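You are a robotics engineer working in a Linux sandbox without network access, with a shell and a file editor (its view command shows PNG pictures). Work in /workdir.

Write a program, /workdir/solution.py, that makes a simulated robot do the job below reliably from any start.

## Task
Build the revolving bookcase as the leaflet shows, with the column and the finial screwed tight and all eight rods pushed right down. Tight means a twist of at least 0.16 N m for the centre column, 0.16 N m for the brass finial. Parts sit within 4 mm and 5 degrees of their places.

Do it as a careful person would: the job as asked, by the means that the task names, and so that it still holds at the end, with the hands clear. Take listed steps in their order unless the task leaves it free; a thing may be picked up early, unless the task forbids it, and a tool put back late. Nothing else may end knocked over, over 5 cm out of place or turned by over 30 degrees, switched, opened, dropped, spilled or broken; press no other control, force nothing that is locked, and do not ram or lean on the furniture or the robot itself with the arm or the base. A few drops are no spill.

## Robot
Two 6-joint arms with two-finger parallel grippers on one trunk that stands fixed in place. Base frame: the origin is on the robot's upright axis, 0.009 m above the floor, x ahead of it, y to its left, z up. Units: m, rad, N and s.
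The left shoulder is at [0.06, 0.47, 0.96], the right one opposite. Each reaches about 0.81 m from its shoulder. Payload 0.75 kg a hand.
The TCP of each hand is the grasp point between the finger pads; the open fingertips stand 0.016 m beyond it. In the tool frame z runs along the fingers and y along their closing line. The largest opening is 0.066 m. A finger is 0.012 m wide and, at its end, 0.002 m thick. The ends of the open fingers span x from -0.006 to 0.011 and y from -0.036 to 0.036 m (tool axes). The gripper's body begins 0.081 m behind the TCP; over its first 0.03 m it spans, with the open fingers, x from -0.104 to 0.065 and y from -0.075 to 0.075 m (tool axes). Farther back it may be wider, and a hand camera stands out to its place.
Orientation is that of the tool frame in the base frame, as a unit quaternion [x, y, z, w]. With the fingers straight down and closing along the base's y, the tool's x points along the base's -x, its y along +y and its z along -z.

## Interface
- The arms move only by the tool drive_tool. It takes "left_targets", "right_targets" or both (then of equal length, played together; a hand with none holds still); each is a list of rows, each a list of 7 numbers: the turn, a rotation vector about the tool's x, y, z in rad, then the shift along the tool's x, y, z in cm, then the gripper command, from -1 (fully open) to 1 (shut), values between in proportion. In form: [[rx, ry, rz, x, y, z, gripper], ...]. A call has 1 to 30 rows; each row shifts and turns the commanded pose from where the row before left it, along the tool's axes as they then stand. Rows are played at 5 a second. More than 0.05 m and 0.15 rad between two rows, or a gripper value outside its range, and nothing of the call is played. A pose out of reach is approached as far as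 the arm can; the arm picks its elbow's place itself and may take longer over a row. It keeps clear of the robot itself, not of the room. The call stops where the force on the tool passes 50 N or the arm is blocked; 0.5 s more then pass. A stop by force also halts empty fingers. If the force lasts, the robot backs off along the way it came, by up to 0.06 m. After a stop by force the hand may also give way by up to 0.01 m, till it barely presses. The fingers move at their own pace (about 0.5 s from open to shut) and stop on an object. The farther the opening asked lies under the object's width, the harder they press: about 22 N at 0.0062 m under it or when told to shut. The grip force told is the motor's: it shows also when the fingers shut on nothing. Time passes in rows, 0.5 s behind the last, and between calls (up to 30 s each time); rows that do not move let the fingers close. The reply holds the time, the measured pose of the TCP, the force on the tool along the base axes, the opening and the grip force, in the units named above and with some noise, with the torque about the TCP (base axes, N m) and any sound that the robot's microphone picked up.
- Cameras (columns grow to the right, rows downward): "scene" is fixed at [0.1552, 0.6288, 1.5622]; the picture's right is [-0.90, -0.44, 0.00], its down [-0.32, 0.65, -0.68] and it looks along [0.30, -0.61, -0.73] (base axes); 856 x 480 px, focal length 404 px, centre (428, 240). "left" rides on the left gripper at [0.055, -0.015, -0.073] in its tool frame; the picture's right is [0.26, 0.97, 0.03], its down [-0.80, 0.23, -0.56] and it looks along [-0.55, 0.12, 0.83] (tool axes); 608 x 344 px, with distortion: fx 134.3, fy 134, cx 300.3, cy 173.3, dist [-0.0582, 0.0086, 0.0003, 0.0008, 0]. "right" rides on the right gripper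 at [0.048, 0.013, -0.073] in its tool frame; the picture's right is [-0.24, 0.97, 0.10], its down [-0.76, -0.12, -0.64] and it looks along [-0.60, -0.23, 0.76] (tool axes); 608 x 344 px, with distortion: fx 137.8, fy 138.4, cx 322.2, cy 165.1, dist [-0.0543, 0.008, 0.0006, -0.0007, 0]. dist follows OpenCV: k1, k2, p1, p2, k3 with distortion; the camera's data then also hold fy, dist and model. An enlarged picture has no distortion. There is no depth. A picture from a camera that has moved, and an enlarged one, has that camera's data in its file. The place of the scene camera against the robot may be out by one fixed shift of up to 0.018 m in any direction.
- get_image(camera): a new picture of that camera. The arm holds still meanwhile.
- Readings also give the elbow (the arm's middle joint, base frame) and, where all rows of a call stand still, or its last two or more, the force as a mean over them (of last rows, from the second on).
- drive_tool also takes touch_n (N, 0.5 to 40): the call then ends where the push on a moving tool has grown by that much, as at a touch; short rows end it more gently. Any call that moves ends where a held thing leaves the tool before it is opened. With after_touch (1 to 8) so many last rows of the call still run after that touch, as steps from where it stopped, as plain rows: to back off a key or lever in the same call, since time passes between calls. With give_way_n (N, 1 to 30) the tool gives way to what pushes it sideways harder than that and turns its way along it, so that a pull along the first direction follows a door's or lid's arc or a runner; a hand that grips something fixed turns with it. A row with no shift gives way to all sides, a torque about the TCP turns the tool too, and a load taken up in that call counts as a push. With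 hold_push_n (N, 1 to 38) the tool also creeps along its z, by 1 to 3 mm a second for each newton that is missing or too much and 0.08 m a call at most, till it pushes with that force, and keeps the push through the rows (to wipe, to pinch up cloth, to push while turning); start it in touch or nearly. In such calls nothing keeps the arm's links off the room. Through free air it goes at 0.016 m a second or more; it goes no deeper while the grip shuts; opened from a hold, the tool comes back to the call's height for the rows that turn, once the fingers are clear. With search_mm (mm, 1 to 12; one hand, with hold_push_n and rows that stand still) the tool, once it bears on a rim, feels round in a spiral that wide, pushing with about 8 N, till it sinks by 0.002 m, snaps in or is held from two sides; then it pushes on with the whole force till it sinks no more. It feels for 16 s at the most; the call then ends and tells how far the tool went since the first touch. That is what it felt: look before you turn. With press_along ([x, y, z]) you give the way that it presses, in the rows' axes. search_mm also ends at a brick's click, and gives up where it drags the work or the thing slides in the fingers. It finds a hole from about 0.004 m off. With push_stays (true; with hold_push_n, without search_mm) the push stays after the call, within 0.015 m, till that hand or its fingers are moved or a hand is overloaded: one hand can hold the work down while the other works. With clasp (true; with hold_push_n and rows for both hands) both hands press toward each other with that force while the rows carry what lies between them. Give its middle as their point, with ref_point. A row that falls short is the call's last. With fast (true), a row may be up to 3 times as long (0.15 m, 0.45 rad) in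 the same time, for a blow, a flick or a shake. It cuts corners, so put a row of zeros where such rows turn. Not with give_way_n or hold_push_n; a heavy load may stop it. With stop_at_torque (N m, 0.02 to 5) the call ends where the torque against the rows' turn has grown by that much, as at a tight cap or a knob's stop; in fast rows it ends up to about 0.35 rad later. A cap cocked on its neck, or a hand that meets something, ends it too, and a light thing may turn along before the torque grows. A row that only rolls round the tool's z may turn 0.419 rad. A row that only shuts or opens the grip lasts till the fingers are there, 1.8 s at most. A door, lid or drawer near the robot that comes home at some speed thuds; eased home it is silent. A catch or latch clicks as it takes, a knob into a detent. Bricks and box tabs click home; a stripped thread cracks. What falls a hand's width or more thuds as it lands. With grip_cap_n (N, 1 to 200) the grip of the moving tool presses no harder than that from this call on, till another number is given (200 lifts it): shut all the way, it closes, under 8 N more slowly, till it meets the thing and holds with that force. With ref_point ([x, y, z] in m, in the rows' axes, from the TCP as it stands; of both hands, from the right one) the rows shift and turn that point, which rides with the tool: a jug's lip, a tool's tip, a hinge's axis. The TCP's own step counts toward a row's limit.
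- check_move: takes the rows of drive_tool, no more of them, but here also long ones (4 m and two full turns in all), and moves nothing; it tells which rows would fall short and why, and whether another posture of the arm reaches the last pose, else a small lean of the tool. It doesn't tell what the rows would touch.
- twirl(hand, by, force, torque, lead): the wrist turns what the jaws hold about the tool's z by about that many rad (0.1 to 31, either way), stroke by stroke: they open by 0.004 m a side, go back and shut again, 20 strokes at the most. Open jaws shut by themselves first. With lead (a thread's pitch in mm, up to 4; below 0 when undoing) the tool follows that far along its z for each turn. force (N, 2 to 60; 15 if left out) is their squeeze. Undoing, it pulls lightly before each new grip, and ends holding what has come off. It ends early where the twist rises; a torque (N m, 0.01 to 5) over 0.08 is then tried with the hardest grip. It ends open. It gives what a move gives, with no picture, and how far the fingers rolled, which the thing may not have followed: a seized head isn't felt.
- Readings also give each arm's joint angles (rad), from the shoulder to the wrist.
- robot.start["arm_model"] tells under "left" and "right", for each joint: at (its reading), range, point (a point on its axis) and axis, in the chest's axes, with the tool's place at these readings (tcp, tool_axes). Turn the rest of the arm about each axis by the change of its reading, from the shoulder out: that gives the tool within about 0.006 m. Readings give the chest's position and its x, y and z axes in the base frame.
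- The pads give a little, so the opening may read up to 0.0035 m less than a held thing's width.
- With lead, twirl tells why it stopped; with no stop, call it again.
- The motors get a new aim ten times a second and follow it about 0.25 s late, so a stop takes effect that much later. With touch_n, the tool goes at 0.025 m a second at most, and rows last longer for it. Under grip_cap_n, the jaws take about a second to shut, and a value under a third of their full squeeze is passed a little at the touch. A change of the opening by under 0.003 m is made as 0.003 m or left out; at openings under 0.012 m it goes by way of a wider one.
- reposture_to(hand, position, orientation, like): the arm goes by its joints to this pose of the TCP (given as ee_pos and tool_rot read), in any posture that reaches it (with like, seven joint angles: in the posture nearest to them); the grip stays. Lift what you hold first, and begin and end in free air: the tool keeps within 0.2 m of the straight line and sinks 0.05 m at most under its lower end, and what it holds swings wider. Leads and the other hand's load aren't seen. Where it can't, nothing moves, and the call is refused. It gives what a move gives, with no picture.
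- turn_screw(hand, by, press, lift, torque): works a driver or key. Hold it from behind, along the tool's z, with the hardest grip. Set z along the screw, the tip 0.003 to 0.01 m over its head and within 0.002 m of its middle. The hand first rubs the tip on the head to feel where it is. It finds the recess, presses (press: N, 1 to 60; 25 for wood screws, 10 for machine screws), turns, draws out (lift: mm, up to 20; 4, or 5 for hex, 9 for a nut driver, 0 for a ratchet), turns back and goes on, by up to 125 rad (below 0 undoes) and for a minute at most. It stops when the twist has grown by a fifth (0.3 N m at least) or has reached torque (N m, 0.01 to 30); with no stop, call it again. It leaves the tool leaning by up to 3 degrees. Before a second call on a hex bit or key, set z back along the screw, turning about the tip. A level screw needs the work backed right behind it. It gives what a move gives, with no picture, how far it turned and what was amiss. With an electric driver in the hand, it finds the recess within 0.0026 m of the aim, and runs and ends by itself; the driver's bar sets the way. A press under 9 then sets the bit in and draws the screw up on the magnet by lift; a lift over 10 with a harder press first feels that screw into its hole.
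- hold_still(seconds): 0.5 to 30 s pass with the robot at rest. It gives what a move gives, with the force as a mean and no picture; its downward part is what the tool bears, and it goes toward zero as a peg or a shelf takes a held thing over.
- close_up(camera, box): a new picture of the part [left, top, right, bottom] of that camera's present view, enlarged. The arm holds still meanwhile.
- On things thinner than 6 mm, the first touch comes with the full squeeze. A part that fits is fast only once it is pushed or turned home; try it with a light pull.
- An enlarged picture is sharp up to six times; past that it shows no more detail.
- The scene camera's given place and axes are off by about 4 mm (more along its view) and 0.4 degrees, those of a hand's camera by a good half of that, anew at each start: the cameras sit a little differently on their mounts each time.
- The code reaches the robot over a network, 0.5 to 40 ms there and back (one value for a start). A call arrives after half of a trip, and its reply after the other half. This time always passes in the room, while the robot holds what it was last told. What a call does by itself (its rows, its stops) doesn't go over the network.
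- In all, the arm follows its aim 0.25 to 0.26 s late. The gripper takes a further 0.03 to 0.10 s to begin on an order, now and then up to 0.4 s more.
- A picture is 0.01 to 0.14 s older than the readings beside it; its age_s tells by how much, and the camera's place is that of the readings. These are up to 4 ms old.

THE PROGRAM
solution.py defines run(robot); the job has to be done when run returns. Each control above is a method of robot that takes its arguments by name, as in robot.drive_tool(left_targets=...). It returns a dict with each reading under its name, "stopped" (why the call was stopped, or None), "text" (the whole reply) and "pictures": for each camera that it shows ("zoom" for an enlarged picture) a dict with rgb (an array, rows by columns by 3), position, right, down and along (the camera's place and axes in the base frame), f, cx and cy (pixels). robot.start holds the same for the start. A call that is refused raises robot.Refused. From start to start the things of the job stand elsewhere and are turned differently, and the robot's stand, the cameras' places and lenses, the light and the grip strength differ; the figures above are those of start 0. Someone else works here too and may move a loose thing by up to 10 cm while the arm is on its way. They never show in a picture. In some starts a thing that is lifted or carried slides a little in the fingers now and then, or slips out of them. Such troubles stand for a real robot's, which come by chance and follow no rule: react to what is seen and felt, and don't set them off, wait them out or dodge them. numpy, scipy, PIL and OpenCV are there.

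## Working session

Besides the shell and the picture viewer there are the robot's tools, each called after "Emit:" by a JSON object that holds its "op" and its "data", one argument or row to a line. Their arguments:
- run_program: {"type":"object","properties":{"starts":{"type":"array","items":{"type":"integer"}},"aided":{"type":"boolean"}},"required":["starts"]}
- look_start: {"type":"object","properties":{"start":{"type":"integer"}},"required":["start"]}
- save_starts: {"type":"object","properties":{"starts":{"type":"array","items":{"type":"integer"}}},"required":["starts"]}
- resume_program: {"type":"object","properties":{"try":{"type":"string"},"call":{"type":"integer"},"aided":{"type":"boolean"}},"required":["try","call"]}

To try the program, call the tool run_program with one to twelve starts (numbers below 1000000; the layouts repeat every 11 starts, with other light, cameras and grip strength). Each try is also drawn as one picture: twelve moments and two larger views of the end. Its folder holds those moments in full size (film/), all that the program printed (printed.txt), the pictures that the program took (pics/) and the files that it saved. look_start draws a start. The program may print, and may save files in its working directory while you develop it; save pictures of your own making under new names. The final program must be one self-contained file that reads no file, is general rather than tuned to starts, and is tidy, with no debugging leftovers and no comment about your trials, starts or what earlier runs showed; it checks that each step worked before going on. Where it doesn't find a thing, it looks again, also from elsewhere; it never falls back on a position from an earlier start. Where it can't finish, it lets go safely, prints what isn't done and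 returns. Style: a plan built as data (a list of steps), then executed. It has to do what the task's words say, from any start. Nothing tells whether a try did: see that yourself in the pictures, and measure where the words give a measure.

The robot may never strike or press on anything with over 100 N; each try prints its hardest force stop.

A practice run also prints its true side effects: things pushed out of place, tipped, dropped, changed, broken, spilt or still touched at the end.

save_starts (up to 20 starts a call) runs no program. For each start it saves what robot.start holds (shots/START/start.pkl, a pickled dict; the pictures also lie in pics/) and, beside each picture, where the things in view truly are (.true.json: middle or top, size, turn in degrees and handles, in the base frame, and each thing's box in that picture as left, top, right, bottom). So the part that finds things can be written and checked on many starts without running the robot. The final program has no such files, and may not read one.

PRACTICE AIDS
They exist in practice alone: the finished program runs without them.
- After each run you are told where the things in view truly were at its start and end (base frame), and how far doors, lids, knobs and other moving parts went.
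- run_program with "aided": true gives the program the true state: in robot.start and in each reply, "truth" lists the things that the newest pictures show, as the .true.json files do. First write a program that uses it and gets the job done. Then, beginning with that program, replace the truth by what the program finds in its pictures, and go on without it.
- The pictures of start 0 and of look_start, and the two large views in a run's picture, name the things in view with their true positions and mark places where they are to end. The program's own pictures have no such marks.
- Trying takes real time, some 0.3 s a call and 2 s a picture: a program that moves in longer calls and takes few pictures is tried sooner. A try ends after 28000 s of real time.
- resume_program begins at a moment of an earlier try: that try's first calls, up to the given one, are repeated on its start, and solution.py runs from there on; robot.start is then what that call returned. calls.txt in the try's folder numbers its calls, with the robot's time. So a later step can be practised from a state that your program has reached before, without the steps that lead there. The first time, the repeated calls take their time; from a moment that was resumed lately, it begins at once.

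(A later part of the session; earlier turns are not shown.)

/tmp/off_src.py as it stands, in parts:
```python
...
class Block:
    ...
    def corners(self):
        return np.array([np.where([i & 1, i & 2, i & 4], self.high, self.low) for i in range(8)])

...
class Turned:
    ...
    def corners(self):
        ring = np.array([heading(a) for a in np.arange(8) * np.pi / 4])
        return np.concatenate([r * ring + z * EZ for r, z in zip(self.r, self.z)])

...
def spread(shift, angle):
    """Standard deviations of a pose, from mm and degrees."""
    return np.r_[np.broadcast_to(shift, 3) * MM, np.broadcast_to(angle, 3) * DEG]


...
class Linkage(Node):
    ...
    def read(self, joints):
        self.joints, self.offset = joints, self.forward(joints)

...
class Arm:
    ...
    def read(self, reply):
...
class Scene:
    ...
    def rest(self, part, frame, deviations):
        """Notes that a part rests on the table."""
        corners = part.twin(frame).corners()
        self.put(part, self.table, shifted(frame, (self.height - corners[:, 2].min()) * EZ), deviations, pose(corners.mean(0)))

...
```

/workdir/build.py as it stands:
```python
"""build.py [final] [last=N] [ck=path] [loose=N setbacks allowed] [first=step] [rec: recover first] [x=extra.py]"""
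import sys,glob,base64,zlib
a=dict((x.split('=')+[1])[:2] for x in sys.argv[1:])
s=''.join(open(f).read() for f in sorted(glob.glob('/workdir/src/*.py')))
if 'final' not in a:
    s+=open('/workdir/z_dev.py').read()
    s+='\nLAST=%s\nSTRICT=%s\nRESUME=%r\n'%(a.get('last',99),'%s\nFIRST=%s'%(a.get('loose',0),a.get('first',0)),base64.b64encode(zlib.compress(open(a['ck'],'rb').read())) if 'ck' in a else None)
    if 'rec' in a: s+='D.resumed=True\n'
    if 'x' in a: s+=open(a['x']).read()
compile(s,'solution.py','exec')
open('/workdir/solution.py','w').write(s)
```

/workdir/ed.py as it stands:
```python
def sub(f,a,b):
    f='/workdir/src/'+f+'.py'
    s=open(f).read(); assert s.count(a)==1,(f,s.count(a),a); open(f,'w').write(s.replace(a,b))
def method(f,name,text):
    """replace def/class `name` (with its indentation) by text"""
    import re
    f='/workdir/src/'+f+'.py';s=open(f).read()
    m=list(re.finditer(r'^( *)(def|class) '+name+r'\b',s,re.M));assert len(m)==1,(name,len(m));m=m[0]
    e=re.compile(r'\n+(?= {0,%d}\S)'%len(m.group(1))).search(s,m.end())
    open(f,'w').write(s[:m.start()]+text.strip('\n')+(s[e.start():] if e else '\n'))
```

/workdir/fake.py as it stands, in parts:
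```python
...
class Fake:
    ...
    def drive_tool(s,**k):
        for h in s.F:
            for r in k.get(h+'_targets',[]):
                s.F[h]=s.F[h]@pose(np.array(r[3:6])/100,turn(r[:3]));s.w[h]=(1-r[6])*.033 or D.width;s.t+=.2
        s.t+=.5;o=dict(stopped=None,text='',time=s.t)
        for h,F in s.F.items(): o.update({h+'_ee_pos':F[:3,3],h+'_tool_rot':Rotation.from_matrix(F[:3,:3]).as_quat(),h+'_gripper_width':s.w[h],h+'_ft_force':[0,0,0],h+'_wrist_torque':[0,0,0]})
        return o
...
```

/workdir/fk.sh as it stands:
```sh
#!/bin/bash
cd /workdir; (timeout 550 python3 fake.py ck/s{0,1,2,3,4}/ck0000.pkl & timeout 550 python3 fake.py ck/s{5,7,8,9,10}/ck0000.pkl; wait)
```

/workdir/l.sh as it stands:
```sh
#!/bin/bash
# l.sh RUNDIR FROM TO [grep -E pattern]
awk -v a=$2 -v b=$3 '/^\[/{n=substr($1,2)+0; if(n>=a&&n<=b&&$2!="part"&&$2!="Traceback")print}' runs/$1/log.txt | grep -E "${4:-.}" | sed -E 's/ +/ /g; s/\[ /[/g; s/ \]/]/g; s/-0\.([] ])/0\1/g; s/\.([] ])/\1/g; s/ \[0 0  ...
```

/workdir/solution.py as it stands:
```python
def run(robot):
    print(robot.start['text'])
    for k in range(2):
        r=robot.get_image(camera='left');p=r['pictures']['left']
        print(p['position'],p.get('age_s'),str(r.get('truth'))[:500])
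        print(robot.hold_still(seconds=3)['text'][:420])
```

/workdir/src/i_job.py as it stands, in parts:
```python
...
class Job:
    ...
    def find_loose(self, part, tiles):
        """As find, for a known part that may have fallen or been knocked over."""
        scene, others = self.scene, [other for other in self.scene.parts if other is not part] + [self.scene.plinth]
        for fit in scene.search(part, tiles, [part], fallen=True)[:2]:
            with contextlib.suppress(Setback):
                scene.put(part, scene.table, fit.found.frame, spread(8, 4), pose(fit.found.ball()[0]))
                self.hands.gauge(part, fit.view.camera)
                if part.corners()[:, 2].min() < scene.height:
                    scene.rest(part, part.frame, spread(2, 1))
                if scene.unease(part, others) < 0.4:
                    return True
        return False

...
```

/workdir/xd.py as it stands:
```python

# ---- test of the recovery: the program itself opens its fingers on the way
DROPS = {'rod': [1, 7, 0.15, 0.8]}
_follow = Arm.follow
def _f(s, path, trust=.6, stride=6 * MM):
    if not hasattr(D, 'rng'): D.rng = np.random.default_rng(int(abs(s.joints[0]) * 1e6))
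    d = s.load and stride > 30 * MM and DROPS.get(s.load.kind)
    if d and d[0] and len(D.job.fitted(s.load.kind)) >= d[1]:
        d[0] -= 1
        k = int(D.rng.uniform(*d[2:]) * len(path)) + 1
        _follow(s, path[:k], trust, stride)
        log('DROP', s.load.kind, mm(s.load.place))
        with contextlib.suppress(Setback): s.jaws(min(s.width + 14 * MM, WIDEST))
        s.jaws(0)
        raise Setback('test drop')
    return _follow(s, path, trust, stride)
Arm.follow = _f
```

```bash
cd /workdir && cat > t7.py <<'E'
import re,glob,numpy as np
tot={}
for d in sorted(glob.glob('runs/0*_start*')):
    try: t=open(d+'/log.txt').read()
    except: continue
    takes=[(int(n),k) for n,k in re.findall(r'\[(\d+)\]\s+take (\w+)',t)]
    rel=len(re.findall('release at',t))
    ev=[int(n) for n in re.findall(r'\[(\d+)\]\s+! drive_tool[^\n]*left the tool',t)]
    drops=[int(n) for n in re.findall(r'\[(\d+)\] DROP',t)]
    ev=[n for n in ev if not any(0<=n-m<3 for m in drops)]
    if rel>8 or ev: print(d[5:],rel,[(n,[k for m,k in takes if m<=n][-1:]) for n in ev],end='; ')
E
python3 t7.py
```

```text
014_start8 0 [(243, [])]; 023_start8 0 [(666, ['partition'])]; 026_start11 0 [(960, ['rod'])]; 028_start11 13 []; 029_start100 15 []; 029_start101 6 [(900, ['top'])]; 029_start102 8 [(291, ['shelf']), (587, ['column'])]; 029_start103 15 []; 029_start106 15 [(778, ['top']), (1264, ['rod'])]; 029_start107 4 [(509, ['partition'])]; 029_start108 15 []; 029_start110 15 []; 029_start99 15 []; 032_start105 2 [(410, ['shelf'])]; 032_start109 1 [(243, ['finial']), (268, ['finial']), (851, ['top'])]; 033_start199 14 []; 033_start200 14 []; 033_start201 12 [(1376, ['rod'])]; 033_start202 14 []; 033_start203 14 []; 033_start204 14 []; 033_start205 14 []; 033_start206 14 []; 033_start207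 14 []; 033_start208 14 []; 033_start214 14 []; 038_start201 1 [(1436, ['rod'])]; 
```

```bash
cd /workdir && python3 - <<'E'
from ed import *
sub('i_job','''                if part.corners()[:, 2].min() < scene.height:
                    scene.rest(part, part.frame, spread(2, 1))''','''                if part.corners()[:, 2].min() < scene.height + 4 * MM:
                    scene.rest(part, part.frame, spread([3, 3, 0.2], 1))''')
s=open('xd.py').read().replace("0.15, 0.8","0.1, 0.55")
s+='''_ins = Job.insert_rod
Job.insert_rod = lambda s, n: _ins(s, min(n, 7))
PLAN = PLAN[:21] + PLAN[22:] + PLAN[21:22]
'''
open('xd.py','w').write(s)
E
./fk.sh; grep -h -A12 "STEP 13\|STEP 6 " /tmp/fake/s*/log.txt | grep -E "take (top|shelf)" | sed -E 's/ +/ /g' | cut -c1-100
```

```text
ck/s0/ck0000.pkl ok 739 cpu 32 [338.8  32.  735.8]
ck/s1/ck0000.pkl ok 737 cpu 34 [352.7  40.  738.8]
ck/s2/ck0000.pkl ok 753 cpu 33 [339.2  32.  737.5]
ck/s3/ck0000.pkl ok 744 cpu 31 [335.8  28.  737.1]
ck/s4/ck0000.pkl ok 725 cpu 38 [338.5  32.  736.8]
ck/s5/ck0000.pkl ok 822 cpu 37 [340.5  32.  736.5]
ck/s7/ck0000.pkl ok 737 cpu 33 [351.3  40.  738.1]
ck/s8/ck0000.pkl ok 733 cpu 34 [346.4  36.  736.6]
ck/s9/ck0000.pkl ok 745 cpu 41 [341.9  32.  738.3]
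ck/s10/ck0000.pkl ok 764 cpu 35 [340.1  32.  737.1]
[101] take shelf [347.1 271.3 735.8] left 0.3 dir [-17. -30. -94.] [ 0.8 1.4 37.1]
[319] take top [ 323.8 -341.3 735.8] right 0.89 dir [ 13. -48. -87.] [-1. 3.8 29. ]
[100] take shelf [344.2 329.3 738.8] left 0.33 dir [ 17. 30. -94.] [-0.8 -1.4 39.3]
[330] take top [ 398. -287.7 738.8] right 0.91 dir [-17. -62. -77.] [ 1.6 5.9 29.6]
[118] take shelf [390. 240. 737.1] left 0.18 dir [ 15. -9. -98.] [ 0.6 -0.3 37.4]
[341] take top [ 363.9 -389.9 737.1] right 0.86 dir [-48. -13. -87.] [ 3.8 1. 29.1]
[121] take shelf [430. 240. 737.5] left 0.2 dir [ -9. -15. -98.] [-0.3 -0.6 37.2]
[350] take top [ 387.9 -472.8 737.5] right 0.85 dir [-17. 62. -77.] [ 1.6 -5.9 28.1]
[89] take shelf [349.7 247.5 737.1] left 0.27 dir [ 15. -9. -98.] [ 0.6 -0.3 36.7]
[322] take top [ 373.9 -387.6 737.1] right 0.77 dir [-13. 48. -87.] [ 1. -3.8 28.6]
[84] take shelf [412.8 329. 736.8] left 0.19 dir [ -9. -15. -98.] [-0.3 -0.6 37.1]
[303] take top [ 354.4 -249.4 736.8] right 0.77 dir [ 17. -62. -77.] [-1.6 5.9 28.1]
[133] take shelf [410. 240. 736.5] left 0.19 dir [ 15. -9. -98.] [ 0.6 -0.3 37.4]
[397] take top [ 396.5 -402.3 736.5] right 0.79 dir [ -0. -64. -77.] [ 0. 6.1 28.3]
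[105] take shelf [358.8 285.4 738.1] left 0.29 dir [ 12. -12. -98.] [ 0.5 -0.5 39.2]
[334] take top [ 300.6 -285. 738.1] right 1.11 dir [-56. 32. -77.] [ 5.2 -3. 29.5]
[87] take shelf [340.9 269.2 736.6] left 0.31 dir [-17. -30. -94.] [ 0.8 1.4 38.3]
[314] take top [ 324.1 -320. 736.6] right 0.94 dir [ 17. -62. -77.] [-1.6 5.9 28.9]
[98] take shelf [403.3 318.7 738.3] left 0.23 dir [ 12. -12. -98.] [ 0.5 -0.5 37.7]
[325] take top [ 380.4 -326.3 738.3] right 0.78 dir [ 17. -62. -77.] [-1.6 5.9 28.4]
```

```bash
cd /workdir && cp -r src bak/src_039 && python3 build.py loose=14 x=xd.py
```

```text
(no output)
```

Emit:
{"op": "run_program", "data": {
  "starts": [297,298,299,300,301,302,303,304,305,306,307,199]
}}

```text
start 297: the program ran to its end; ended at 1890 s after 1140 calls; force stops 0; side effects: none; picture: runs/039_start297/film.png
truly, at the start (base frame, m): bookcase foot middle [0.53, -0.109, 0.774], turned 161.0 degrees; bearing ring middle [0.274, -0.015, 0.735], turned -139.0 degrees; grooved shelf middle [0.351, 0.274, 0.75], turned -85.0 degrees; partition middle [0.539, 0.309, 0.815], turned -80.0 degrees; partition middle [0.585, 0.318, 0.815], turned -80.0 degrees; partition middle [0.563, 0.175, 0.815], turned -80.0 degrees; partition middle [0.609, 0.183, 0.815], turned -80.0 degrees; top board middle [0.333, -0.352, 0.744], turned -92.0 degrees; gallery rod middle [0.514, -0.269, 0.828], turned -77.0 degrees; gallery rod middle [0.558, -0.259, 0.828], turned -77.0 degrees; gallery rod middle [0.525, -0.316, 0.828], turned -77.0 degrees; gallery rod middle [0.569, -0.306, 0.828], turned -77.0 degrees; gallery rod middle [0.537, -0.364, 0.828], turned -77.0 degrees; gallery rod middle [0.58, -0.354, 0.828], turned -77.0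 degrees; gallery rod middle [0.548, -0.412, 0.828], turned -77.0 degrees; gallery rod middle [0.591, -0.401, 0.828], turned -77.0 degrees
truly, at the end (base frame, m): bookcase foot middle [0.346, 0.05, 0.774], turned 156.0 degrees; bearing ring middle [0.347, 0.05, 0.761], turned -94.0 degrees; grooved shelf middle [0.347, 0.05, 0.785], turned -128.0 degrees; partition middle [0.349, 0.103, 0.852], turned -128.0 degrees; partition middle [0.342, -0.002, 0.852], turned -128.0 degrees; partition middle [0.4, 0.047, 0.852], turned 142.0 degrees; partition middle [0.298, 0.057, 0.852], turned -38.0 degrees; top board middle [0.346, 0.049, 0.945], turned 26.0 degrees; gallery rod middle [0.514, -0.269, 0.828], turned -77.0 degrees; gallery rod middle [0.558, -0.259, 0.828], turned -77.0 degrees; gallery rod middle [0.525, -0.316, 0.828], turned -77.0 degrees; gallery rod middle [0.569, -0.306, 0.828], turned -77.0 degrees; gallery rod middle [0.219, 0.095, 0.866], turned 16.0 degrees; gallery rod middle [0.58, -0.354, 0.828], turned -77.0 degrees; gallery rod middle [0.548, -0.411, 0.828], turned -77.0 degrees; gallery rod middle [0.591, -0.401, 0.828], turned -77.0 degrees
foot within reach: stopped in row 6 (right hand): the held thing left the tool; the commanded pose is now the measured one
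rod 1 pushed down: the hand met something
rod 1 pushed down: the hand met something
rod 1 pushed down: the hand met something
rod 1 pushed down: the hand met something
rod 1 pushed down: the hand met something
rod 1 pushed down: stopped in row 13 (right hand): the held thing left the tool; the commanded pose is now the measured one
rod 1 pushed down: the rod is out of reach
rod 1 pushed down: the rod is out of reach
Not done: rod 1 pushed down; rod 2 pushed down; rod 3 pushed down; rod 4 pushed down; rod 5 pushed down; rod 6 pushed down; rod 7 pushed down; finial screwed tight; everything in its place; rod 8 pushed down

start 298: the program ran to its end; ended at 2845 s after 2071 calls; force stops 0; side effects: none; picture: runs/039_start298/film.png
truly, at the start (base frame, m): bookcase foot middle [0.453, 0.025, 0.782], turned -102.0 degrees; bearing ring middle [0.293, 0.059, 0.741], turned -9.0 degrees; grooved shelf middle [0.358, 0.34, 0.757], turned -86.0 degrees; partition middle [0.512, 0.407, 0.827], turned -87.0 degrees; partition middle [0.562, 0.41, 0.827], turned -87.0 degrees; partition middle [0.52, 0.26, 0.827], turned -87.0 degrees; partition middle [0.57, 0.263, 0.827], turned -87.0 degrees; top board middle [0.408, -0.282, 0.751], turned 16.0 degrees; gallery rod middle [0.578, -0.121, 0.841], turned -93.0 degrees; gallery rod middle [0.626, -0.123, 0.841], turned -93.0 degrees; gallery rod middle [0.575, -0.173, 0.841], turned -93.0 degrees; gallery rod middle [0.623, -0.176, 0.841], turned -93.0 degrees; gallery rod middle [0.572, -0.226, 0.841], turned -93.0 degrees; gallery rod middle [0.621, -0.228, 0.841], turned -93.0 degrees; gallery rod middle [0.57, -0.279, 0.841], turned -93.0 degrees; gallery rod middle [0.618, -0.281,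 0.841], turned -93.0 degrees
truly, at the end (base frame, m): bookcase foot middle [0.35, 0.045, 0.782], turned -105.0 degrees; grooved shelf middle [0.351, 0.045, 0.795], turned 72.0 degrees; partition middle [0.339, 0.098, 0.867], turned -108.0 degrees; partition middle [0.403, 0.057, 0.867], turned 162.0 degrees; partition middle [0.362, -0.007, 0.867], turned 72.0 degrees; partition middle [0.298, 0.034, 0.867], turned -18.0 degrees; top board middle [0.351, 0.045, 0.968], turned -104.0 degrees; gallery rod middle [0.278, 0.172, 0.883], turned -90.0 degrees; gallery rod middle [0.626, -0.123, 0.841], turned -93.0 degrees; gallery rod middle [0.477, 0.118, 0.882], turned -174.0 degrees; gallery rod middle [0.237, 0.011, 0.892], turned -14.0 degrees; gallery rod middle [0.382, -0.07, 0.883], turned 88.0 degrees; gallery rod middle [0.32, 0.161, 0.883], turned -89.0 degrees; gallery rod middle [0.423, -0.081, 0.883], turned 104.0 degrees; gallery rod middle [0.466, 0.076, 0.882], turned 180.0 degrees; centre column middle [0.35, 0.045, 0.905], turned -39.0 degrees
partitions upright: the hand met something
partitions upright: the hand met something
partitions upright: the hand met something
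partitions upright: the hand met something
rod 7 pushed down: the rod does not find its hole in the shelf
rod 7 pushed down: the hand met something
rod 7 pushed down: the hand met something
rod 7 pushed down: the hand met something
rod 7 pushed down: the hand met something
rod 7 pushed down: the hand met something
rod 7 pushed down: the hand met something
rod 7 pushed down: the hand met something
Not done: rod 7 pushed down; finial screwed tight; everything in its place; rod 8 pushed down

start 299: the program ran to its end; ended at 3569 s after 2355 calls; force stops 0; side effects: none; picture: runs/039_start299/film.png
truly, at the start (base frame, m): bookcase foot middle [0.545, -0.105, 0.776], turned -130.0 degrees; bearing ring middle [0.424, -0.283, 0.738], turned 14.0 degrees; grooved shelf middle [0.413, 0.197, 0.752], turned -99.0 degrees; partition middle [0.605, 0.239, 0.817], turned -84.0 degrees; partition middle [0.652, 0.244, 0.817], turned -84.0 degrees; partition middle [0.62, 0.104, 0.817], turned -84.0 degrees; partition middle [0.666, 0.109, 0.817], turned -84.0 degrees; top board middle [0.394, -0.455, 0.746], turned -93.0 degrees; gallery rod middle [0.573, -0.291, 0.83], turned -98.0 degrees; gallery rod middle [0.617, -0.297, 0.83], turned -98.0 degrees; gallery rod middle [0.566, -0.339, 0.83], turned -98.0 degrees; gallery rod middle [0.61, -0.345, 0.83], turned -98.0 degrees; gallery rod middle [0.559, -0.387, 0.83], turned -98.0 degrees; gallery rod middle [0.603, -0.393, 0.83], turned -98.0 degrees; gallery rod middle [0.552, -0.435, 0.83], turned -98.0 degrees; gallery rod middle [0.596, -0.441, 0.83], turned -98.0 degrees
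truly, at the end (base frame, m): bookcase foot middle [0.339, 0.031, 0.776], turned -174.0 degrees; bearing ring middle [0.339, 0.031, 0.763], turned 126.0 degrees; grooved shelf middle [0.34, 0.031, 0.787], turned 160.0 degrees; partition middle [0.331, 0.08, 0.854], turned -110.0 degrees; partition middle [0.389, 0.04, 0.854], turned 160.0 degrees; partition middle [0.348, -0.018, 0.854], turned 70.0 degrees; partition middle [0.291, 0.023, 0.854], turned -20.0 degrees; top board middle [0.339, 0.032, 0.946], turned -110.0 degrees; gallery rod middle [0.32, 0.14, 0.868], turned -114.0 degrees; gallery rod middle [0.218, -0.026, 0.868], turned -51.0 degrees; gallery rod middle [0.448, 0.051, 0.868], turned 158.0 degrees; gallery rod middle [0.231, 0.012, 0.868], turned -4.0 degrees; gallery rod middle [0.397, -0.09, 0.868], turned 86.0 degrees; gallery rod middle [0.282, 0.154, 0.868], turned -95.0 degrees; gallery rod middle [0.359, -0.077, 0.868], turned 85.0 degrees; gallery rod middle [0.461, 0.089, 0.868], turned 176.0 degrees
make room: stopped in row 11 (left hand): the held thing left the tool; the commanded pose is now the measured one
foot within reach: the foot does not come
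rod 8 pushed down: test drop
The bookcase is built.

start 300: the program ran to its end; ended at 3023 s after 2069 calls; force stops 0; side effects: none; picture: runs/039_start300/film.png
truly, at the start (base frame, m): bookcase foot middle [0.435, -0.101, 0.78], turned 0.0 degrees; bearing ring middle [0.492, 0.032, 0.743], turned -14.0 degrees; grooved shelf middle [0.357, 0.253, 0.757], turned -86.0 degrees; partition middle [0.509, 0.299, 0.819], turned -69.0 degrees; partition middle [0.551, 0.315, 0.819], turned -69.0 degrees; partition middle [0.555, 0.177, 0.819], turned -69.0 degrees; partition middle [0.597, 0.193, 0.819], turned -69.0 degrees; top board middle [0.379, -0.384, 0.751], turned -161.0 degrees; gallery rod middle [0.531, -0.262, 0.832], turned -81.0 degrees; gallery rod middle [0.574, -0.256, 0.832], turned -81.0 degrees; gallery rod middle [0.538, -0.309, 0.832], turned -81.0 degrees; gallery rod middle [0.581, -0.302, 0.832], turned -81.0 degrees; gallery rod middle [0.545, -0.355, 0.832], turned -81.0 degrees; gallery rod middle [0.588, -0.348, 0.832], turned -81.0 degrees; gallery rod middle [0.552, -0.401, 0.832], turned -81.0 degrees; gallery rod middle [0.595, -0.395, 0.832], turned -81.0 degrees
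truly, at the end (base frame, m): bookcase foot middle [0.339, 0.025, 0.78], turned -34.0 degrees; bearing ring middle [0.339, 0.025, 0.767], turned -51.0 degrees; grooved shelf middle [0.339, 0.025, 0.791], turned -9.0 degrees; partition middle [0.384, 0.042, 0.855], turned 171.0 degrees; partition middle [0.356, -0.02, 0.855], turned -99.0 degrees; partition middle [0.294, 0.007, 0.855], turned 171.0 degrees; partition middle [0.322, 0.07, 0.855], turned -99.0 degrees; top board middle [0.339, 0.025, 0.945], turned 82.0 degrees; gallery rod middle [0.438, 0.065, 0.869], turned -174.0 degrees; gallery rod middle [0.241, -0.014, 0.869], turned 97.0 degrees; gallery rod middle [0.444, 0.103, 0.869], turned -175.0 degrees; gallery rod middle [0.235, -0.052, 0.869], turned 7.0 degrees; gallery rod middle [0.3, 0.124, 0.869], turned -88.0 degrees; gallery rod middle [0.379, -0.073, 0.869], turned 103.0 degrees; gallery rod middle [0.262, 0.13, 0.869], turned -83.0 degrees; gallery rod middle [0.417, -0.079, 0.869], turned 96.0 degrees
finial screwed tight: a pose is out of reach
rod 8 pushed down: test drop
The bookcase is built.

start 301: the program ran to its end; ended at 3152 s after 2197 calls; force stops 0; side effects: none; picture: runs/039_start301/film.png
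truly, at the start (base frame, m): bookcase foot middle [0.551, 0.019, 0.786], turned 8.0 degrees; bearing ring middle [0.343, 0.182, 0.748], turned -100.0 degrees; grooved shelf middle [0.418, 0.331, 0.763], turned -96.0 degrees; partition middle [0.608, 0.433, 0.826], turned -94.0 degrees; partition middle [0.653, 0.429, 0.826], turned -94.0 degrees; partition middle [0.597, 0.299, 0.826], turned -94.0 degrees; partition middle [0.643, 0.296, 0.826], turned -94.0 degrees; top board middle [0.356, -0.248, 0.757], turned -176.0 degrees; gallery rod middle [0.534, -0.215, 0.839], turned -93.0 degrees; gallery rod middle [0.577, -0.217, 0.839], turned -93.0 degrees; gallery rod middle [0.531, -0.262, 0.839], turned -93.0 degrees; gallery rod middle [0.575, -0.265, 0.839], turned -93.0 degrees; gallery rod middle [0.528, -0.31, 0.839], turned -93.0 degrees; gallery rod middle [0.572, -0.312, 0.839], turned -93.0 degrees; gallery rod middle [0.526, -0.358, 0.839], turned -93.0 degrees; gallery rod middle [0.57, -0.36, 0.839], turned -93.0 degrees
truly, at the end (base frame, m): bookcase foot middle [0.344, 0.031, 0.786], turned 11.0 degrees; bearing ring middle [0.344, 0.03, 0.773], turned -75.0 degrees; grooved shelf middle [0.344, 0.03, 0.797], turned -130.0 degrees; partition middle [0.296, 0.039, 0.862], turned -40.0 degrees; partition middle [0.392, 0.021, 0.862], turned 140.0 degrees; partition middle [0.352, 0.078, 0.862], turned -130.0 degrees; partition middle [0.335, -0.018, 0.862], turned 50.0 degrees; top board middle [0.344, 0.031, 0.954], turned 140.0 degrees; gallery rod middle [0.333, 0.163, 0.877], turned -119.0 degrees; gallery rod middle [0.418, -0.272, 0.749], turned -24.0 degrees; gallery rod middle [0.451, 0.012, 0.877], turned 136.0 degrees; gallery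 rod middle [0.237, 0.05, 0.877], turned -42.0 degrees; gallery rod middle [0.355, -0.101, 0.877], turned 63.0 degrees; gallery rod middle [0.363, 0.137, 0.877], turned -134.0 degrees; gallery rod middle [0.325, -0.076, 0.877], turned 61.0 degrees; gallery rod middle [0.476, 0.042, 0.877], turned 153.0 degrees
finial screwed tight: the finial is not where it was
finial screwed tight: stopped in row 12 (left hand): the held thing left the tool; the commanded pose is now the measured one
rod 8 pushed down: test drop
rod 8 pushed down: the fingers missed the rod
rod 8 pushed down: the fingers missed the rod
rod 8 pushed down: the fingers missed the rod
rod 8 pushed down: the fingers missed the rod
rod 8 pushed down: the fingers missed the rod
rod 8 pushed down: the fingers missed the rod
rod 8 pushed down: the fingers missed the rod
Not done: rod 8 pushed down

start 302: the program ran to its end; ended at 4781 s after 2774 calls; force stops 0; side effects: rv rod1 on the floor; picture: runs/039_start302/film.png
truly, at the start (base frame, m): bookcase foot middle [0.541, -0.154, 0.789], turned -99.0 degrees; bearing ring middle [0.383, -0.139, 0.751], turned -19.0 degrees; grooved shelf middle [0.367, 0.205, 0.766], turned -79.0 degrees; partition middle [0.597, 0.196, 0.83], turned -109.0 degrees; partition middle [0.641, 0.181, 0.83], turned -109.0 degrees; partition middle [0.553, 0.068, 0.83], turned -109.0 degrees; partition middle [0.597, 0.053, 0.83], turned -109.0 degrees; top board middle [0.391, -0.406, 0.76], turned -84.0 degrees; gallery rod middle [0.558, -0.291, 0.843], turned -96.0 degrees; gallery rod middle [0.602, -0.296, 0.843], turned -96.0 degrees; gallery rod middle [0.556, -0.338, 0.843], turned -96.0 degrees; gallery rod middle [0.597, -0.345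, 0.843], turned -96.0 degrees; gallery rod middle [0.551, -0.389, 0.843], turned -96.0 degrees; gallery rod middle [0.592, -0.392, 0.843], turned -96.0 degrees; gallery rod middle [0.546, -0.434, 0.843], turned -96.0 degrees; gallery rod middle [0.588, -0.438, 0.843], turned -96.0 degrees
truly, at the end (base frame, m): bookcase foot middle [0.363, 0.023, 0.789], turned -132.0 degrees; bearing ring middle [0.363, 0.023, 0.776], turned 18.0 degrees; grooved shelf middle [0.363, 0.023, 0.8], turned 70.0 degrees; partition middle [0.413, 0.038, 0.866], turned 160.0 degrees; partition middle [0.371, -0.026, 0.866], turned 70.0 degrees; partition middle [0.354, 0.072, 0.866], turned -110.0 degrees; partition middle [0.312, 0.009, 0.866], turned -20.0 degrees; top board middle [0.363, 0.023, 0.959], turned 161.0 degrees; gallery rod middle [0.421, -0.097, 0.881], turned 82.0 degrees; gallery rod middle [0.242, -0.035, 0.881], turned -7.0 degrees; gallery rod middle [0.483, 0.081, 0.881], turned 172.0 degrees; gallery rod middle [0.255, 0.003, 0.881], turned -8.0 degrees; gallery rod middle [0.47, 0.044, 0.881], turned 152.0 degrees; gallery rod middle [0.305, 0.143, 0.881], turned -98.0 degrees; gallery rod middle [0.382, -0.091, 0.882], turned 127.0 degrees; centre column middle [0.363, 0.023, 0.901], turned -24.0 degrees
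partition 1 in its groove: the partition is not as it was in the fingers
partition 4 in its groove: the partition is not where it was
rod 8 pushed down: test drop
rod 8 pushed down: the fingers missed the rod
rod 8 pushed down: the rod is nowhere to be seen
rod 8 pushed down: the fingers missed the rod
rod 8 pushed down: the fingers missed the rod
rod 8 pushed down: the fingers missed the rod
rod 8 pushed down: the fingers missed the rod
rod 8 pushed down: stopped in row 26 (right hand): the held thing left the tool; the commanded pose is now the measured one
Not done: rod 8 pushed down

start 303: the program ran to its end; ended at 3418 s after 2301 calls; force stops 0; side effects: none; picture: runs/039_start303/film.png
truly, at the start (base frame, m): bookcase foot middle [0.507, 0.05, 0.781], turned -171.0 degrees; bearing ring middle [0.337, 0.051, 0.743], turned -158.0 degrees; grooved shelf middle [0.323, 0.388, 0.758], turned -88.0 degrees; partition middle [0.51, 0.408, 0.822], turned -87.0 degrees; partition middle [0.556, 0.411, 0.822], turned -87.0 degrees; partition middle [0.518, 0.273, 0.822], turned -87.0 degrees; partition middle [0.564, 0.276, 0.822], turned -87.0 degrees; top board middle [0.34, -0.238, 0.752], turned 93.0 degrees; gallery rod middle [0.493, -0.135, 0.835], turned -91.0 degrees; gallery rod middle [0.538, -0.136, 0.835], turned -91.0 degrees; gallery rod middle [0.492, -0.184, 0.835], turned -91.0 degrees; gallery rod middle [0.537, -0.185, 0.835], turned -91.0 degrees; gallery rod middle [0.491, -0.232, 0.835], turned -91.0 degrees; gallery rod middle [0.536, -0.233, 0.835], turned -91.0 degrees; gallery rod middle [0.491, -0.28, 0.835], turned -91.0 degrees; gallery rod middle [0.535, -0.281, 0.835], turned -91.0 degrees
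truly, at the end (base frame, m): bookcase foot middle [0.326, 0.059, 0.781], turned 115.0 degrees; bearing ring middle [0.326, 0.059, 0.768], turned 69.0 degrees; grooved shelf middle [0.326, 0.059, 0.793], turned -109.0 degrees; partition middle [0.316, 0.108, 0.859], turned -109.0 degrees; partition middle [0.375, 0.068, 0.859], turned -19.0 degrees; partition middle [0.277, 0.049, 0.859], turned -19.0 degrees; partition middle [0.335, 0.011, 0.859], turned -109.0 degrees; top board middle [0.326, 0.06, 0.951], turned -109.0 degrees; gallery rod middle [0.348, -0.048, 0.873], turned 73.0 degrees; gallery rod middle [0.218, 0.037, 0.873], turned -55.0 degrees; gallery rod middle [0.433, 0.081, 0.873], turned 160.0 degrees; gallery rod middle [0.206, 0.0, 0.873], turned -5.0 degrees; gallery rod middle [0.266, 0.18, 0.873], turned -93.0 degrees; gallery rod middle [0.385, -0.061, 0.873], turned 81.0 degrees; gallery rod middle [0.304, 0.167, 0.873], turned -126.0 degrees; gallery rod middle [0.446, 0.119, 0.873], turned -170.0 degrees
top board on the pin: the top is not where it was
top board on the pin: the hand met something
rod 8 pushed down: test drop
The bookcase is built.

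start 304: the program ran to its end; ended at 3274 s after 2268 calls; force stops 0; side effects: none; picture: runs/039_start304/film.png
truly, at the start (base frame, m): bookcase foot middle [0.531, 0.0, 0.781], turned 80.0 degrees; bearing ring middle [0.268, -0.002, 0.74], turned 40.0 degrees; grooved shelf middle [0.357, 0.282, 0.755], turned -94.0 degrees; partition middle [0.525, 0.379, 0.825], turned -83.0 degrees; partition middle [0.575, 0.385, 0.825], turned -83.0 degrees; partition middle [0.544, 0.233, 0.825], turned -83.0 degrees; partition middle [0.594, 0.239, 0.825], turned -83.0 degrees; top board middle [0.298, -0.295, 0.749], turned -96.0 degrees; gallery rod middle [0.544, -0.232, 0.84], turned -99.0 degrees; gallery rod middle [0.592, -0.239, 0.84], turned -99.0 degrees; gallery rod middle [0.536, -0.284, 0.84], turned -99.0 degrees; gallery rod middle [0.584, -0.291, 0.84], turned -99.0 degrees; gallery rod middle [0.529, -0.336, 0.84], turned -99.0 degrees; gallery rod middle [0.576, -0.343, 0.84], turned -99.0 degrees; gallery rod middle [0.521, -0.387, 0.84], turned -99.0 degrees; gallery rod middle [0.568, -0.395, 0.84], turned -99.0 degrees
truly, at the end (base frame, m): bookcase foot middle [0.356, 0.034, 0.781], turned 83.0 degrees; bearing ring middle [0.357, 0.034, 0.767], turned -171.0 degrees; grooved shelf middle [0.357, 0.034, 0.793], turned -118.0 degrees; partition middle [0.358, -0.02, 0.865], turned 61.0 degrees; partition middle [0.303, 0.033, 0.865], turned -29.0 degrees; partition middle [0.356, 0.088, 0.865], turned -119.0 degrees; partition middle [0.411, 0.035, 0.865], turned 152.0 degrees; top board middle [0.357, 0.034, 0.965], turned -28.0 degrees; gallery rod middle [0.361, -0.085, 0.88], turned 60.0 degrees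; gallery rod middle [0.238, 0.029, 0.88], turned 104.0 degrees; gallery rod middle [0.496, 0.076, 0.88], turned 165.0 degrees; gallery rod middle [0.217, -0.008, 0.88], turned -14.0 degrees; gallery rod middle [0.353, 0.153, 0.88], turned -122.0 degrees; gallery rod middle [0.399, -0.105, 0.88], turned 77.0 degrees; gallery rod middle [0.315, 0.173, 0.88], turned -70.0 degrees; gallery rod middle [0.476, 0.038, 0.88], turned 167.0 degrees
rod 8 pushed down: test drop
The bookcase is built.

start 305: the program ran to its end; ended at 3247 s after 2211 calls; force stops 0; side effects: none; picture: runs/039_start305/film.png
truly, at the start (base frame, m): bookcase foot middle [0.536, -0.03, 0.784], turned -30.0 degrees; bearing ring middle [0.336, -0.144, 0.745], turned -148.0 degrees; grooved shelf middle [0.346, 0.267, 0.76], turned -90.0 degrees; partition middle [0.523, 0.365, 0.826], turned -88.0 degrees; partition middle [0.571, 0.366, 0.826], turned -88.0 degrees; partition middle [0.527, 0.225, 0.826], turned -88.0 degrees; partition middle [0.575, 0.226, 0.826], turned -88.0 degrees; top board middle [0.328, -0.32, 0.754], turned -86.0 degrees; gallery rod middle [0.498, -0.233, 0.84], turned -77.0 degrees; gallery rod middle [0.543, -0.223, 0.84], turned -77.0 degrees; gallery rod middle [0.509, -0.282, 0.84], turned -77.0 degrees; gallery rod middle [0.554, -0.272, 0.84], turned -77.0 degrees; gallery rod middle [0.52, -0.331, 0.84], turned -77.0 degrees; gallery rod middle [0.565, -0.321, 0.84], turned -77.0 degrees; gallery rod middle [0.531, -0.379, 0.84], turned -77.0 degrees; gallery rod middle [0.576, -0.369, 0.84], turned -77.0 degrees
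truly, at the end (base frame, m): bookcase foot middle [0.35, 0.036, 0.784], turned -28.0 degrees; bearing ring middle [0.35, 0.036, 0.771], turned -93.0 degrees; grooved shelf middle [0.35, 0.036, 0.796], turned 79.0 degrees; partition middle [0.367, -0.012, 0.864], turned 79.0 degrees; partition middle [0.302, 0.02, 0.864], turned -11.0 degrees; partition middle [0.334, 0.085, 0.864], turned -101.0 degrees; partition middle [0.399, 0.052, 0.864], turned 169.0 degrees; top board middle [0.351, 0.036, 0.96], turned 79.0 degrees; gallery rod middle [0.458, 0.073, 0.879], turned -174.0 degrees; gallery rod middle [0.243, 0.0, 0.879], turned 166.0 degrees; gallery rod middle [0.467, 0.113, 0.879], turned -156.0 degrees; gallery rod middle [0.235, -0.041, 0.879], turned 20.0 degrees; gallery rod middle [0.274, 0.152, 0.879], turned -69.0 degrees; gallery rod middle [0.388, -0.071, 0.879], turned 96.0 degrees; gallery rod middle [0.314, 0.144, 0.879], turned -80.0 degrees; gallery rod middle [0.428, -0.079, 0.879], turned 116.0 degrees
column screwed tight: stopped in row 12 (left hand): the held thing left the tool; the commanded pose is now the measured one
rod 8 pushed down: test drop
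The bookcase is built.

start 306: the program ran to its end; ended at 3227 s after 2257 calls; force stops 0; side effects: none; picture: runs/039_start306/film.png
truly, at the start (base frame, m): bookcase foot middle [0.522, -0.013, 0.775], turned 5.0 degrees; bearing ring middle [0.36, 0.01, 0.736], turned 110.0 degrees; grooved shelf middle [0.405, 0.334, 0.751], turned -94.0 degrees; partition middle [0.566, 0.341, 0.817], turned -85.0 degrees; partition middle [0.613, 0.344, 0.817], turned -85.0 degrees; partition middle [0.577, 0.203, 0.817], turned -85.0 degrees; partition middle [0.624, 0.207, 0.817], turned -85.0 degrees; top board middle [0.383, -0.316, 0.745], turned 88.0 degrees; gallery rod middle [0.546, -0.178, 0.83], turned -91.0 degrees; gallery rod middle [0.591, -0.182, 0.83], turned -91.0 degrees; gallery rod middle [0.545, -0.227, 0.83], turned -91.0 degrees; gallery rod middle [0.591, -0.228, 0.83], turned -91.0 degrees; gallery rod middle [0.544, -0.276, 0.83], turned -91.0 degrees; gallery rod middle [0.59, -0.277, 0.83], turned -91.0 degrees; gallery rod middle [0.543, -0.325, 0.83], turned -91.0 degrees; gallery rod middle [0.588, -0.326, 0.83], turned -91.0 degrees
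truly, at the end (base frame, m): bookcase foot middle [0.348, 0.034, 0.775], turned -4.0 degrees; bearing ring middle [0.348, 0.034, 0.762], turned 115.0 degrees; grooved shelf middle [0.348, 0.034, 0.787], turned -112.0 degrees; partition middle [0.299, 0.026, 0.854], turned -22.0 degrees; partition middle [0.341, 0.084, 0.854], turned -112.0 degrees; partition middle [0.398, 0.041, 0.854], turned -22.0 degrees; partition middle [0.356, -0.016, 0.854], turned 68.0 degrees; top board middle [0.349, 0.035, 0.948], turned -22.0 degrees; gallery rod middle [0.294, 0.16, 0.869], turned -96.0 degrees; gallery rod middle [0.224, -0.02, 0.869], turned -127.0 degrees; gallery rod middle [0.46, 0.051, 0.869], turned 154.0 degrees; gallery rod middle [0.238, 0.017, 0.869], turned -22.0 degrees; gallery rod middle [0.365, -0.076, 0.869], turned 66.0 degrees; gallery rod middle [0.332, 0.145, 0.869], turned -115.0 degrees; gallery rod middle [0.403, -0.091, 0.869], turned 83.0 degrees; gallery rod middle [0.474, 0.089, 0.869], turned 171.0 degrees
rod 8 pushed down: test drop
The bookcase is built.

start 307: the program ran to its end; ended at 3746 s after 2476 calls; force stops 0; side effects: none; picture: runs/039_start307/film.png
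truly, at the start (base frame, m): bookcase foot middle [0.534, -0.046, 0.774], turned 46.0 degrees; bearing ring middle [0.254, 0.04, 0.735], turned 62.0 degrees; grooved shelf middle [0.373, 0.274, 0.75], turned -76.0 degrees; partition middle [0.563, 0.374, 0.816], turned -93.0 degrees; partition middle [0.61, 0.372, 0.816], turned -93.0 degrees; partition middle [0.556, 0.236, 0.816], turned -93.0 degrees; partition middle [0.604, 0.233, 0.816], turned -93.0 degrees; top board middle [0.366, -0.375, 0.744], turned -101.0 degrees; gallery rod middle [0.539, -0.246, 0.83], turned -85.0 degrees; gallery rod middle [0.585, -0.243, 0.83], turned -85.0 degrees; gallery rod middle [0.543, -0.296, 0.83], turned -85.0 degrees; gallery rod middle [0.589, -0.292, 0.83], turned -85.0 degrees; gallery rod middle [0.547, -0.345, 0.83], turned -85.0 degrees; gallery rod middle [0.593, -0.342, 0.83], turned -85.0 degrees; gallery rod middle [0.552, -0.395, 0.83], turned -85.0 degrees; gallery rod middle [0.597, -0.391, 0.83], turned -85.0 degrees
truly, at the end (base frame, m): bookcase foot middle [0.342, 0.037, 0.774], turned 45.0 degrees; bearing ring middle [0.343, 0.037, 0.761], turned -21.0 degrees; grooved shelf middle [0.343, 0.037, 0.786], turned 64.0 degrees; partition middle [0.346, -0.014, 0.854], turned 64.0 degrees; partition middle [0.34, 0.088, 0.854], turned 64.0 degrees; partition middle [0.292, 0.034, 0.854], turned -26.0 degrees; partition middle [0.394, 0.04, 0.854], turned 154.0 degrees; top board middle [0.343, 0.037, 0.949], turned 153.0 degrees; gallery rod middle [0.474, 0.08, 0.868], turned -176.0 degrees; gallery rod middle [0.212, -0.006, 0.868], turned 121.0 degrees; gallery rod middle [0.456, 0.043, 0.868], turned 165.0 degrees; gallery rod middle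 [0.23, 0.03, 0.868], turned -11.0 degrees; gallery rod middle [0.35, -0.076, 0.868], turned 77.0 degrees; gallery rod middle [0.3, 0.168, 0.868], turned -85.0 degrees; gallery rod middle [0.386, -0.094, 0.868], turned 96.0 degrees; gallery rod middle [0.337, 0.149, 0.868], turned -105.0 degrees
calibrate the arms: the left hand's camera saw too little
rod 8 pushed down: test drop
The bookcase is built.

start 199: the program ran to its end; ended at 3572 s after 2418 calls; force stops 0; side effects: rv rod1 on the floor; picture: runs/039_start199/film.png
truly, at the start (base frame, m): bookcase foot middle [0.453, 0.025, 0.782], turned -102.0 degrees; bearing ring middle [0.293, 0.059, 0.741], turned -9.0 degrees; grooved shelf middle [0.358, 0.34, 0.757], turned -86.0 degrees; partition middle [0.512, 0.407, 0.827], turned -87.0 degrees; partition middle [0.562, 0.41, 0.827], turned -87.0 degrees; partition middle [0.52, 0.26, 0.827], turned -87.0 degrees; partition middle [0.57, 0.263, 0.827], turned -87.0 degrees; top board middle [0.408, -0.282, 0.751], turned 16.0 degrees; gallery rod middle [0.578, -0.121, 0.841], turned -93.0 degrees; gallery rod middle [0.626, -0.123, 0.841], turned -93.0 degrees; gallery rod middle [0.575, -0.173, 0.841], turned -93.0 degrees; gallery rod middle [0.623, -0.176, 0.841], turned -93.0 degrees; gallery rod middle [0.572, -0.226, 0.841], turned -93.0 degrees; gallery rod middle [0.621, -0.228, 0.841], turned -93.0 degrees; gallery rod middle [0.57, -0.279, 0.841], turned -93.0 degrees; gallery rod middle [0.618, -0.281, 0.841], turned -93.0 degrees
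truly, at the end (base frame, m): bookcase foot middle [0.352, 0.048, 0.782], turned -154.0 degrees; bearing ring middle [0.352, 0.048, 0.768], turned 161.0 degrees; grooved shelf middle [0.351, 0.048, 0.795], turned -23.0 degrees; partition middle [0.405, 0.055, 0.867], turned 157.0 degrees; partition middle [0.358, -0.005, 0.867], turned -113.0 degrees; partition middle [0.345, 0.102, 0.867], turned 67.0 degrees; partition middle [0.297, 0.042, 0.867], turned -23.0 degrees; top board middle [0.352, 0.048, 0.967], turned -113.0 degrees; gallery rod middle [0.297, 0.183, 0.882], turned -99.0 degrees; gallery rod middle [0.517, -0.367, 0.001], turned 41.0 degrees; gallery rod middle [0.487, 0.103, 0.882], turned 170.0 degrees; gallery rod middle [0.233, 0.033, 0.883], turned -24.0 degrees; gallery rod middle [0.367, -0.07, 0.883], turned 78.0 degrees; gallery rod middle [0.336, 0.166, 0.882], turned -98.0 degrees; gallery rod middle [0.404, -0.078, 0.891], turned 54.0 degrees; gallery rod middle [0.47, 0.064, 0.882], turned 172.0 degrees
rod 8 pushed down: test drop
rod 8 pushed down: the fingers missed the rod
rod 8 pushed down: the fingers missed the rod
rod 8 pushed down: the fingers missed the rod
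rod 8 pushed down: the fingers missed the rod
rod 8 pushed down: the fingers missed the rod
rod 8 pushed down: the rod does not go down
rod 8 pushed down: the rod is not as it was in the fingers
Not done: rod 8 pushed down
```

```bash
cd /workdir; for d in runs/039_start*; do r=${d#runs/}; echo == $r; ./l.sh $r 0 9999 'SETB|DROP|BUG|END| right \[.*dir' | grep -v ' take ' | head -12 | cut -c1-140; done
```

```text
== 039_start199
[814] right [363 98.1 781] left 2.87 dir [-45 -62 -64] [68.7 0 95.4] q [-23 36 86 -51 80 -57]
[1892] DROP rod [497.8 -166.2 1031.6]
[1894] SETBACK test drop _f <- travel <- bring <- thread_rod <- insert_rod <- act
[2358] SETBACK the rod does not go down lower <- seat <- stow <- insert_rod <- act
[2399] SETBACK the rod is not as it was in the fingers sight <- shortfall <- lower <- seat <- stow <- insert_rod <- act
[2418] END t 3572 cpu 129
== 039_start297
[223] SETBACK stopped in row 6 (right hand): the held thing left the tool; the commanded pose is now the measured one send <- drag <- draw_f
[985] SETBACK the hand met something settle <- plunge <- insert_rod <- act
[997] SETBACK the hand met something settle <- plunge <- insert_rod <- act
[1009] SETBACK the hand met something settle <- plunge <- insert_rod <- act
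[1021] SETBACK the hand met something settle <- plunge <- insert_rod <- act
[1033] SETBACK the hand met something settle <- plunge <- insert_rod <- act
[1044] SETBACK stopped in row 13 (right hand): the held thing left the tool; the commanded pose is now the measured one send <- follow <- _f
[1125] SETBACK the rod is out of reach fetch <- fetch_for <- stow <- insert_rod <- act
[1137] SETBACK the rod is out of reach fetch <- fetch_for <- stow <- insert_rod <- act
[1140] END t 1890 cpu 205
== 039_start298
[758] right [397.6 9.6 780] right 2.98 dir [-31 70 -64] [68.7 0 95.5] q [32 42 76 59 67 72]
[778] right [322 -2.1 779.8] left 3.11 dir [70 31 -64] [64.8 0 100.1] q [-83 52 55 45 94 -114]
[825] right [359.3 94 780.8] left 2.91 dir [-44 -63 -64] [68.7 0 95.5] q [-23 34 91 -53 77 -56]
[850] right [359 94.2 780.2] left 2.91 dir [-44 -63 -64] [68.7 0 95.5] q [-23 34 91 -53 77 -56]
[877] SETBACK the hand met something settle <- seize <- revolve <- present <- straighten <- act
[890] right [362 94.1 780.5] left 2.9 dir [-47 -60 -64] [68.7 0 95.5] q [-24 36 86 -51 81 -56]
[920] SETBACK the hand met something settle <- seize <- revolve <- present <- straighten <- act
[938] SETBACK the hand met something settle <- seize <- revolve <- present <- straighten <- act
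[957] SETBACK the hand met something settle <- seize <- revolve <- present <- straighten <- act
[970] right [367.9 93.5 780] left 2.88 dir [-53 -55 -64] [68.7 0 95.5] q [-24 41 78 -48 86 -56]
[1884] SETBACK the rod does not find its hole in the shelf plunge <- insert_rod <- act
[1942] SETBACK the hand met something settle <- plunge <- insert_rod <- act
== 039_start299
[341] SETBACK the foot does not come draw_foot <- act
[1005] right [383 12.2 774.9] right 2.62 dir [-42 65 -64] [64.3 0 88.5] q [34 47 69 53 73 70]
[1045] right [302 -.5 774.9] left 2.77 dir [74 19 -64] [60.4 0 93.1] q [-86 45 71 49 80 -114]
[1065] right [302.3 -1.2 774.9] left 2.77 dir [74 19 -64] [60.4 0 93.1] q [-86 46 70 48 80 -114]
[2152] DROP rod [354.1 -188.3 1010.4]
[2154] SETBACK test drop _f <- travel <- bring <- thread_rod <- insert_rod <- act
[2355] END t 3569 cpu 166
== 039_start300
[742] right [349.1 71.8 777] left 2.41 dir [-59 -49 -64] [62.5 0 85.7] q [-30 46 70 -46 87 -54]
[1560] SETBACK a pose is out of reach follow <- _f <- glide <- settle <- bring <- start_thread <- screw <- act
[1816] right [287.1 9.1 777] right 2.71 dir [76 -12 -64] [-58.6 0 90.3] q [88 42 76 -51 74 117]
[1890] DROP rod [472.3 -140.7 1002.3]
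[1892] SETBACK test drop _f <- travel <- bring <- thread_rod <- insert_rod <- act
[2069] END t 3023 cpu 116
== 039_start301
[804] right [373.2 -1.2 781.7] right 2.65 dir [-21 74 -64] [63.5 0 87.3] q [36 33 93 61 53 70]
[1790] SETBACK stopped in row 12 (left hand): the held thing left the tool; the commanded pose is now the measured one send <- press <- wind
[1870] right [378.5 -4.5 781.6] right 3.37 dir [-23 73 -64] [63.5 0 63.4] q [35 38 91 61 54 67]
[1929] right [351 76.2 782.3] left 3.17 dir [-49 -59 -64] [63.5 0 63.4] q [-29 40 85 -48 74 -56]
[1992] DROP rod [459.9 -171.1 1014.4]
[1994] SETBACK test drop _f <- travel <- bring <- thread_rod <- insert_rod <- act
[2197] END t 3152 cpu 139
== 039_start302
[994] right [334.5 75.9 784.8] left 2.61 dir [-42 -64 -64] [64.1 0 88.2] q [-28 30 97 -57 66 -55]
[1014] right [334.7 76.3 785] left 2.6 dir [-42 -64 -64] [64.1 0 88.2] q [-28 30 97 -57 66 -55]
[1052] right [373.6 -.3 784.9] right 2.61 dir [-33 69 -64] [64.1 0 88.2] q [36 39 82 51 63 69]
[2086] right [281.2 19.1 783.1] left 3.36 dir [72 -26 -64] [64 0 88.1] q [-88 21 115 69 45 62]
[2194] DROP rod [400.4 -144.2 1017]
[2196] SETBACK test drop _f <- travel <- bring <- thread_rod <- insert_rod <- act
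[2624] SETBACK in recover the rod is nowhere to be seen seek <- recover <- _rec
[2760] SETBACK stopped in row 26 (right hand): the held thing left the tool; the commanded pose is now the measured one send <- follow <- _f
[2774] END t 4781 cpu 638
== 039_start303
[765] right [305.9 -2.2 779.4] left 2.75 dir [72 27 -64] [60.1 0 92.6] q [-85 49 62 46 88 -117]
[913] SETBACK the hand met something settle <- lower <- seat <- stack <- stack_board <- act
[1923] right [370.8 36.7 780.6] right 3.66 dir [-46 62 -64] [-60.1 0 68.5] q [37 54 58 53 76 -107]
[1988] right [292.4 20.1 779] left 3.4 dir [73 24 -64] [-64 0 88.1] q [-87 43 75 46 83 58]
[2024] right [292.3 20 778.9] left 3.42 dir [73 24 -64] [-64 0 88.1] q [-87 43 75 47 83 58]
[2127] DROP rod [507.2 -160.4 908.2]
[2129] SETBACK test drop _f <- travel <- bring <- thread_rod <- insert_rod <- act
[2301] END t 3418 cpu 142
== 039_start304
[855] right [405.2 13.9 779.9] right 3.01 dir [-42 64 -64] [64.6 0 99.7] q [33 50 58 49 80 -106]
[874] right [405.8 13.8 779.2] right 3.01 dir [-42 64 -64] [64.6 0 99.7] q [33 51 58 49 81 -106]
[895] right [406.2 13.8 779.1] right 3.01 dir [-42 64 -64] [64.6 0 99.7] q [33 51 57 49 81 -105]
[2063] DROP rod [431.3 -213.4 1065.8]
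[2065] SETBACK test drop _f <- travel <- bring <- thread_rod <- insert_rod <- act
[2268] END t 3274 cpu 156
== 039_start305
[905] right [366.9 -13.2 780.8] right 3.04 dir [8 76 -64] [65.9 0 91.2] q [42 21 115 83 30 63]
[1971] right [356.5 85.7 781.3] left 3.26 dir [-49 -59 -64] [65.9 0 91.1] q [-26 39 82 -49 80 -58]
[2062] DROP rod [490.1 -245.8 984.3]
[2064] SETBACK test drop _f <- travel <- bring <- thread_rod <- insert_rod <- act
[2211] END t 3247 cpu 122
== 039_start306
[2049] DROP rod [529.7 -217.1 903.9]
[2051] SETBACK test drop _f <- travel <- bring <- thread_rod <- insert_rod <- act
[2257] END t 3227 cpu 151
== 039_start307
[51] SETBACK the left hand's camera saw too little calibrate <- act
[923] right [294 22.5 775.2] right 2.87 dir [75 -14 -64] [61.6 0 95] q [88 46 69 -52 80 112]
[966] right [350.8 89.2 773.9] left 2.6 dir [-50 -58 -64] [65.5 0 90.4] q [-28 38 86 -46 75 -58]
[2144] right [379.9 5.1 773.7] right 3.35 dir [-25 73 -64] [65.5 0 90.4] q [34 37 88 60 59 67]
[2202] right [379.4 5 773.7] right 3.32 dir [-25 72 -64] [65.5 0 90.4] q [34 37 87 59 59 67]
[2318] DROP rod [434.6 -244.5 1013.4]
[2320] SETBACK test drop _f <- travel <- bring <- thread_rod <- insert_rod <- act
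[2476] END t 3746 cpu 138
```

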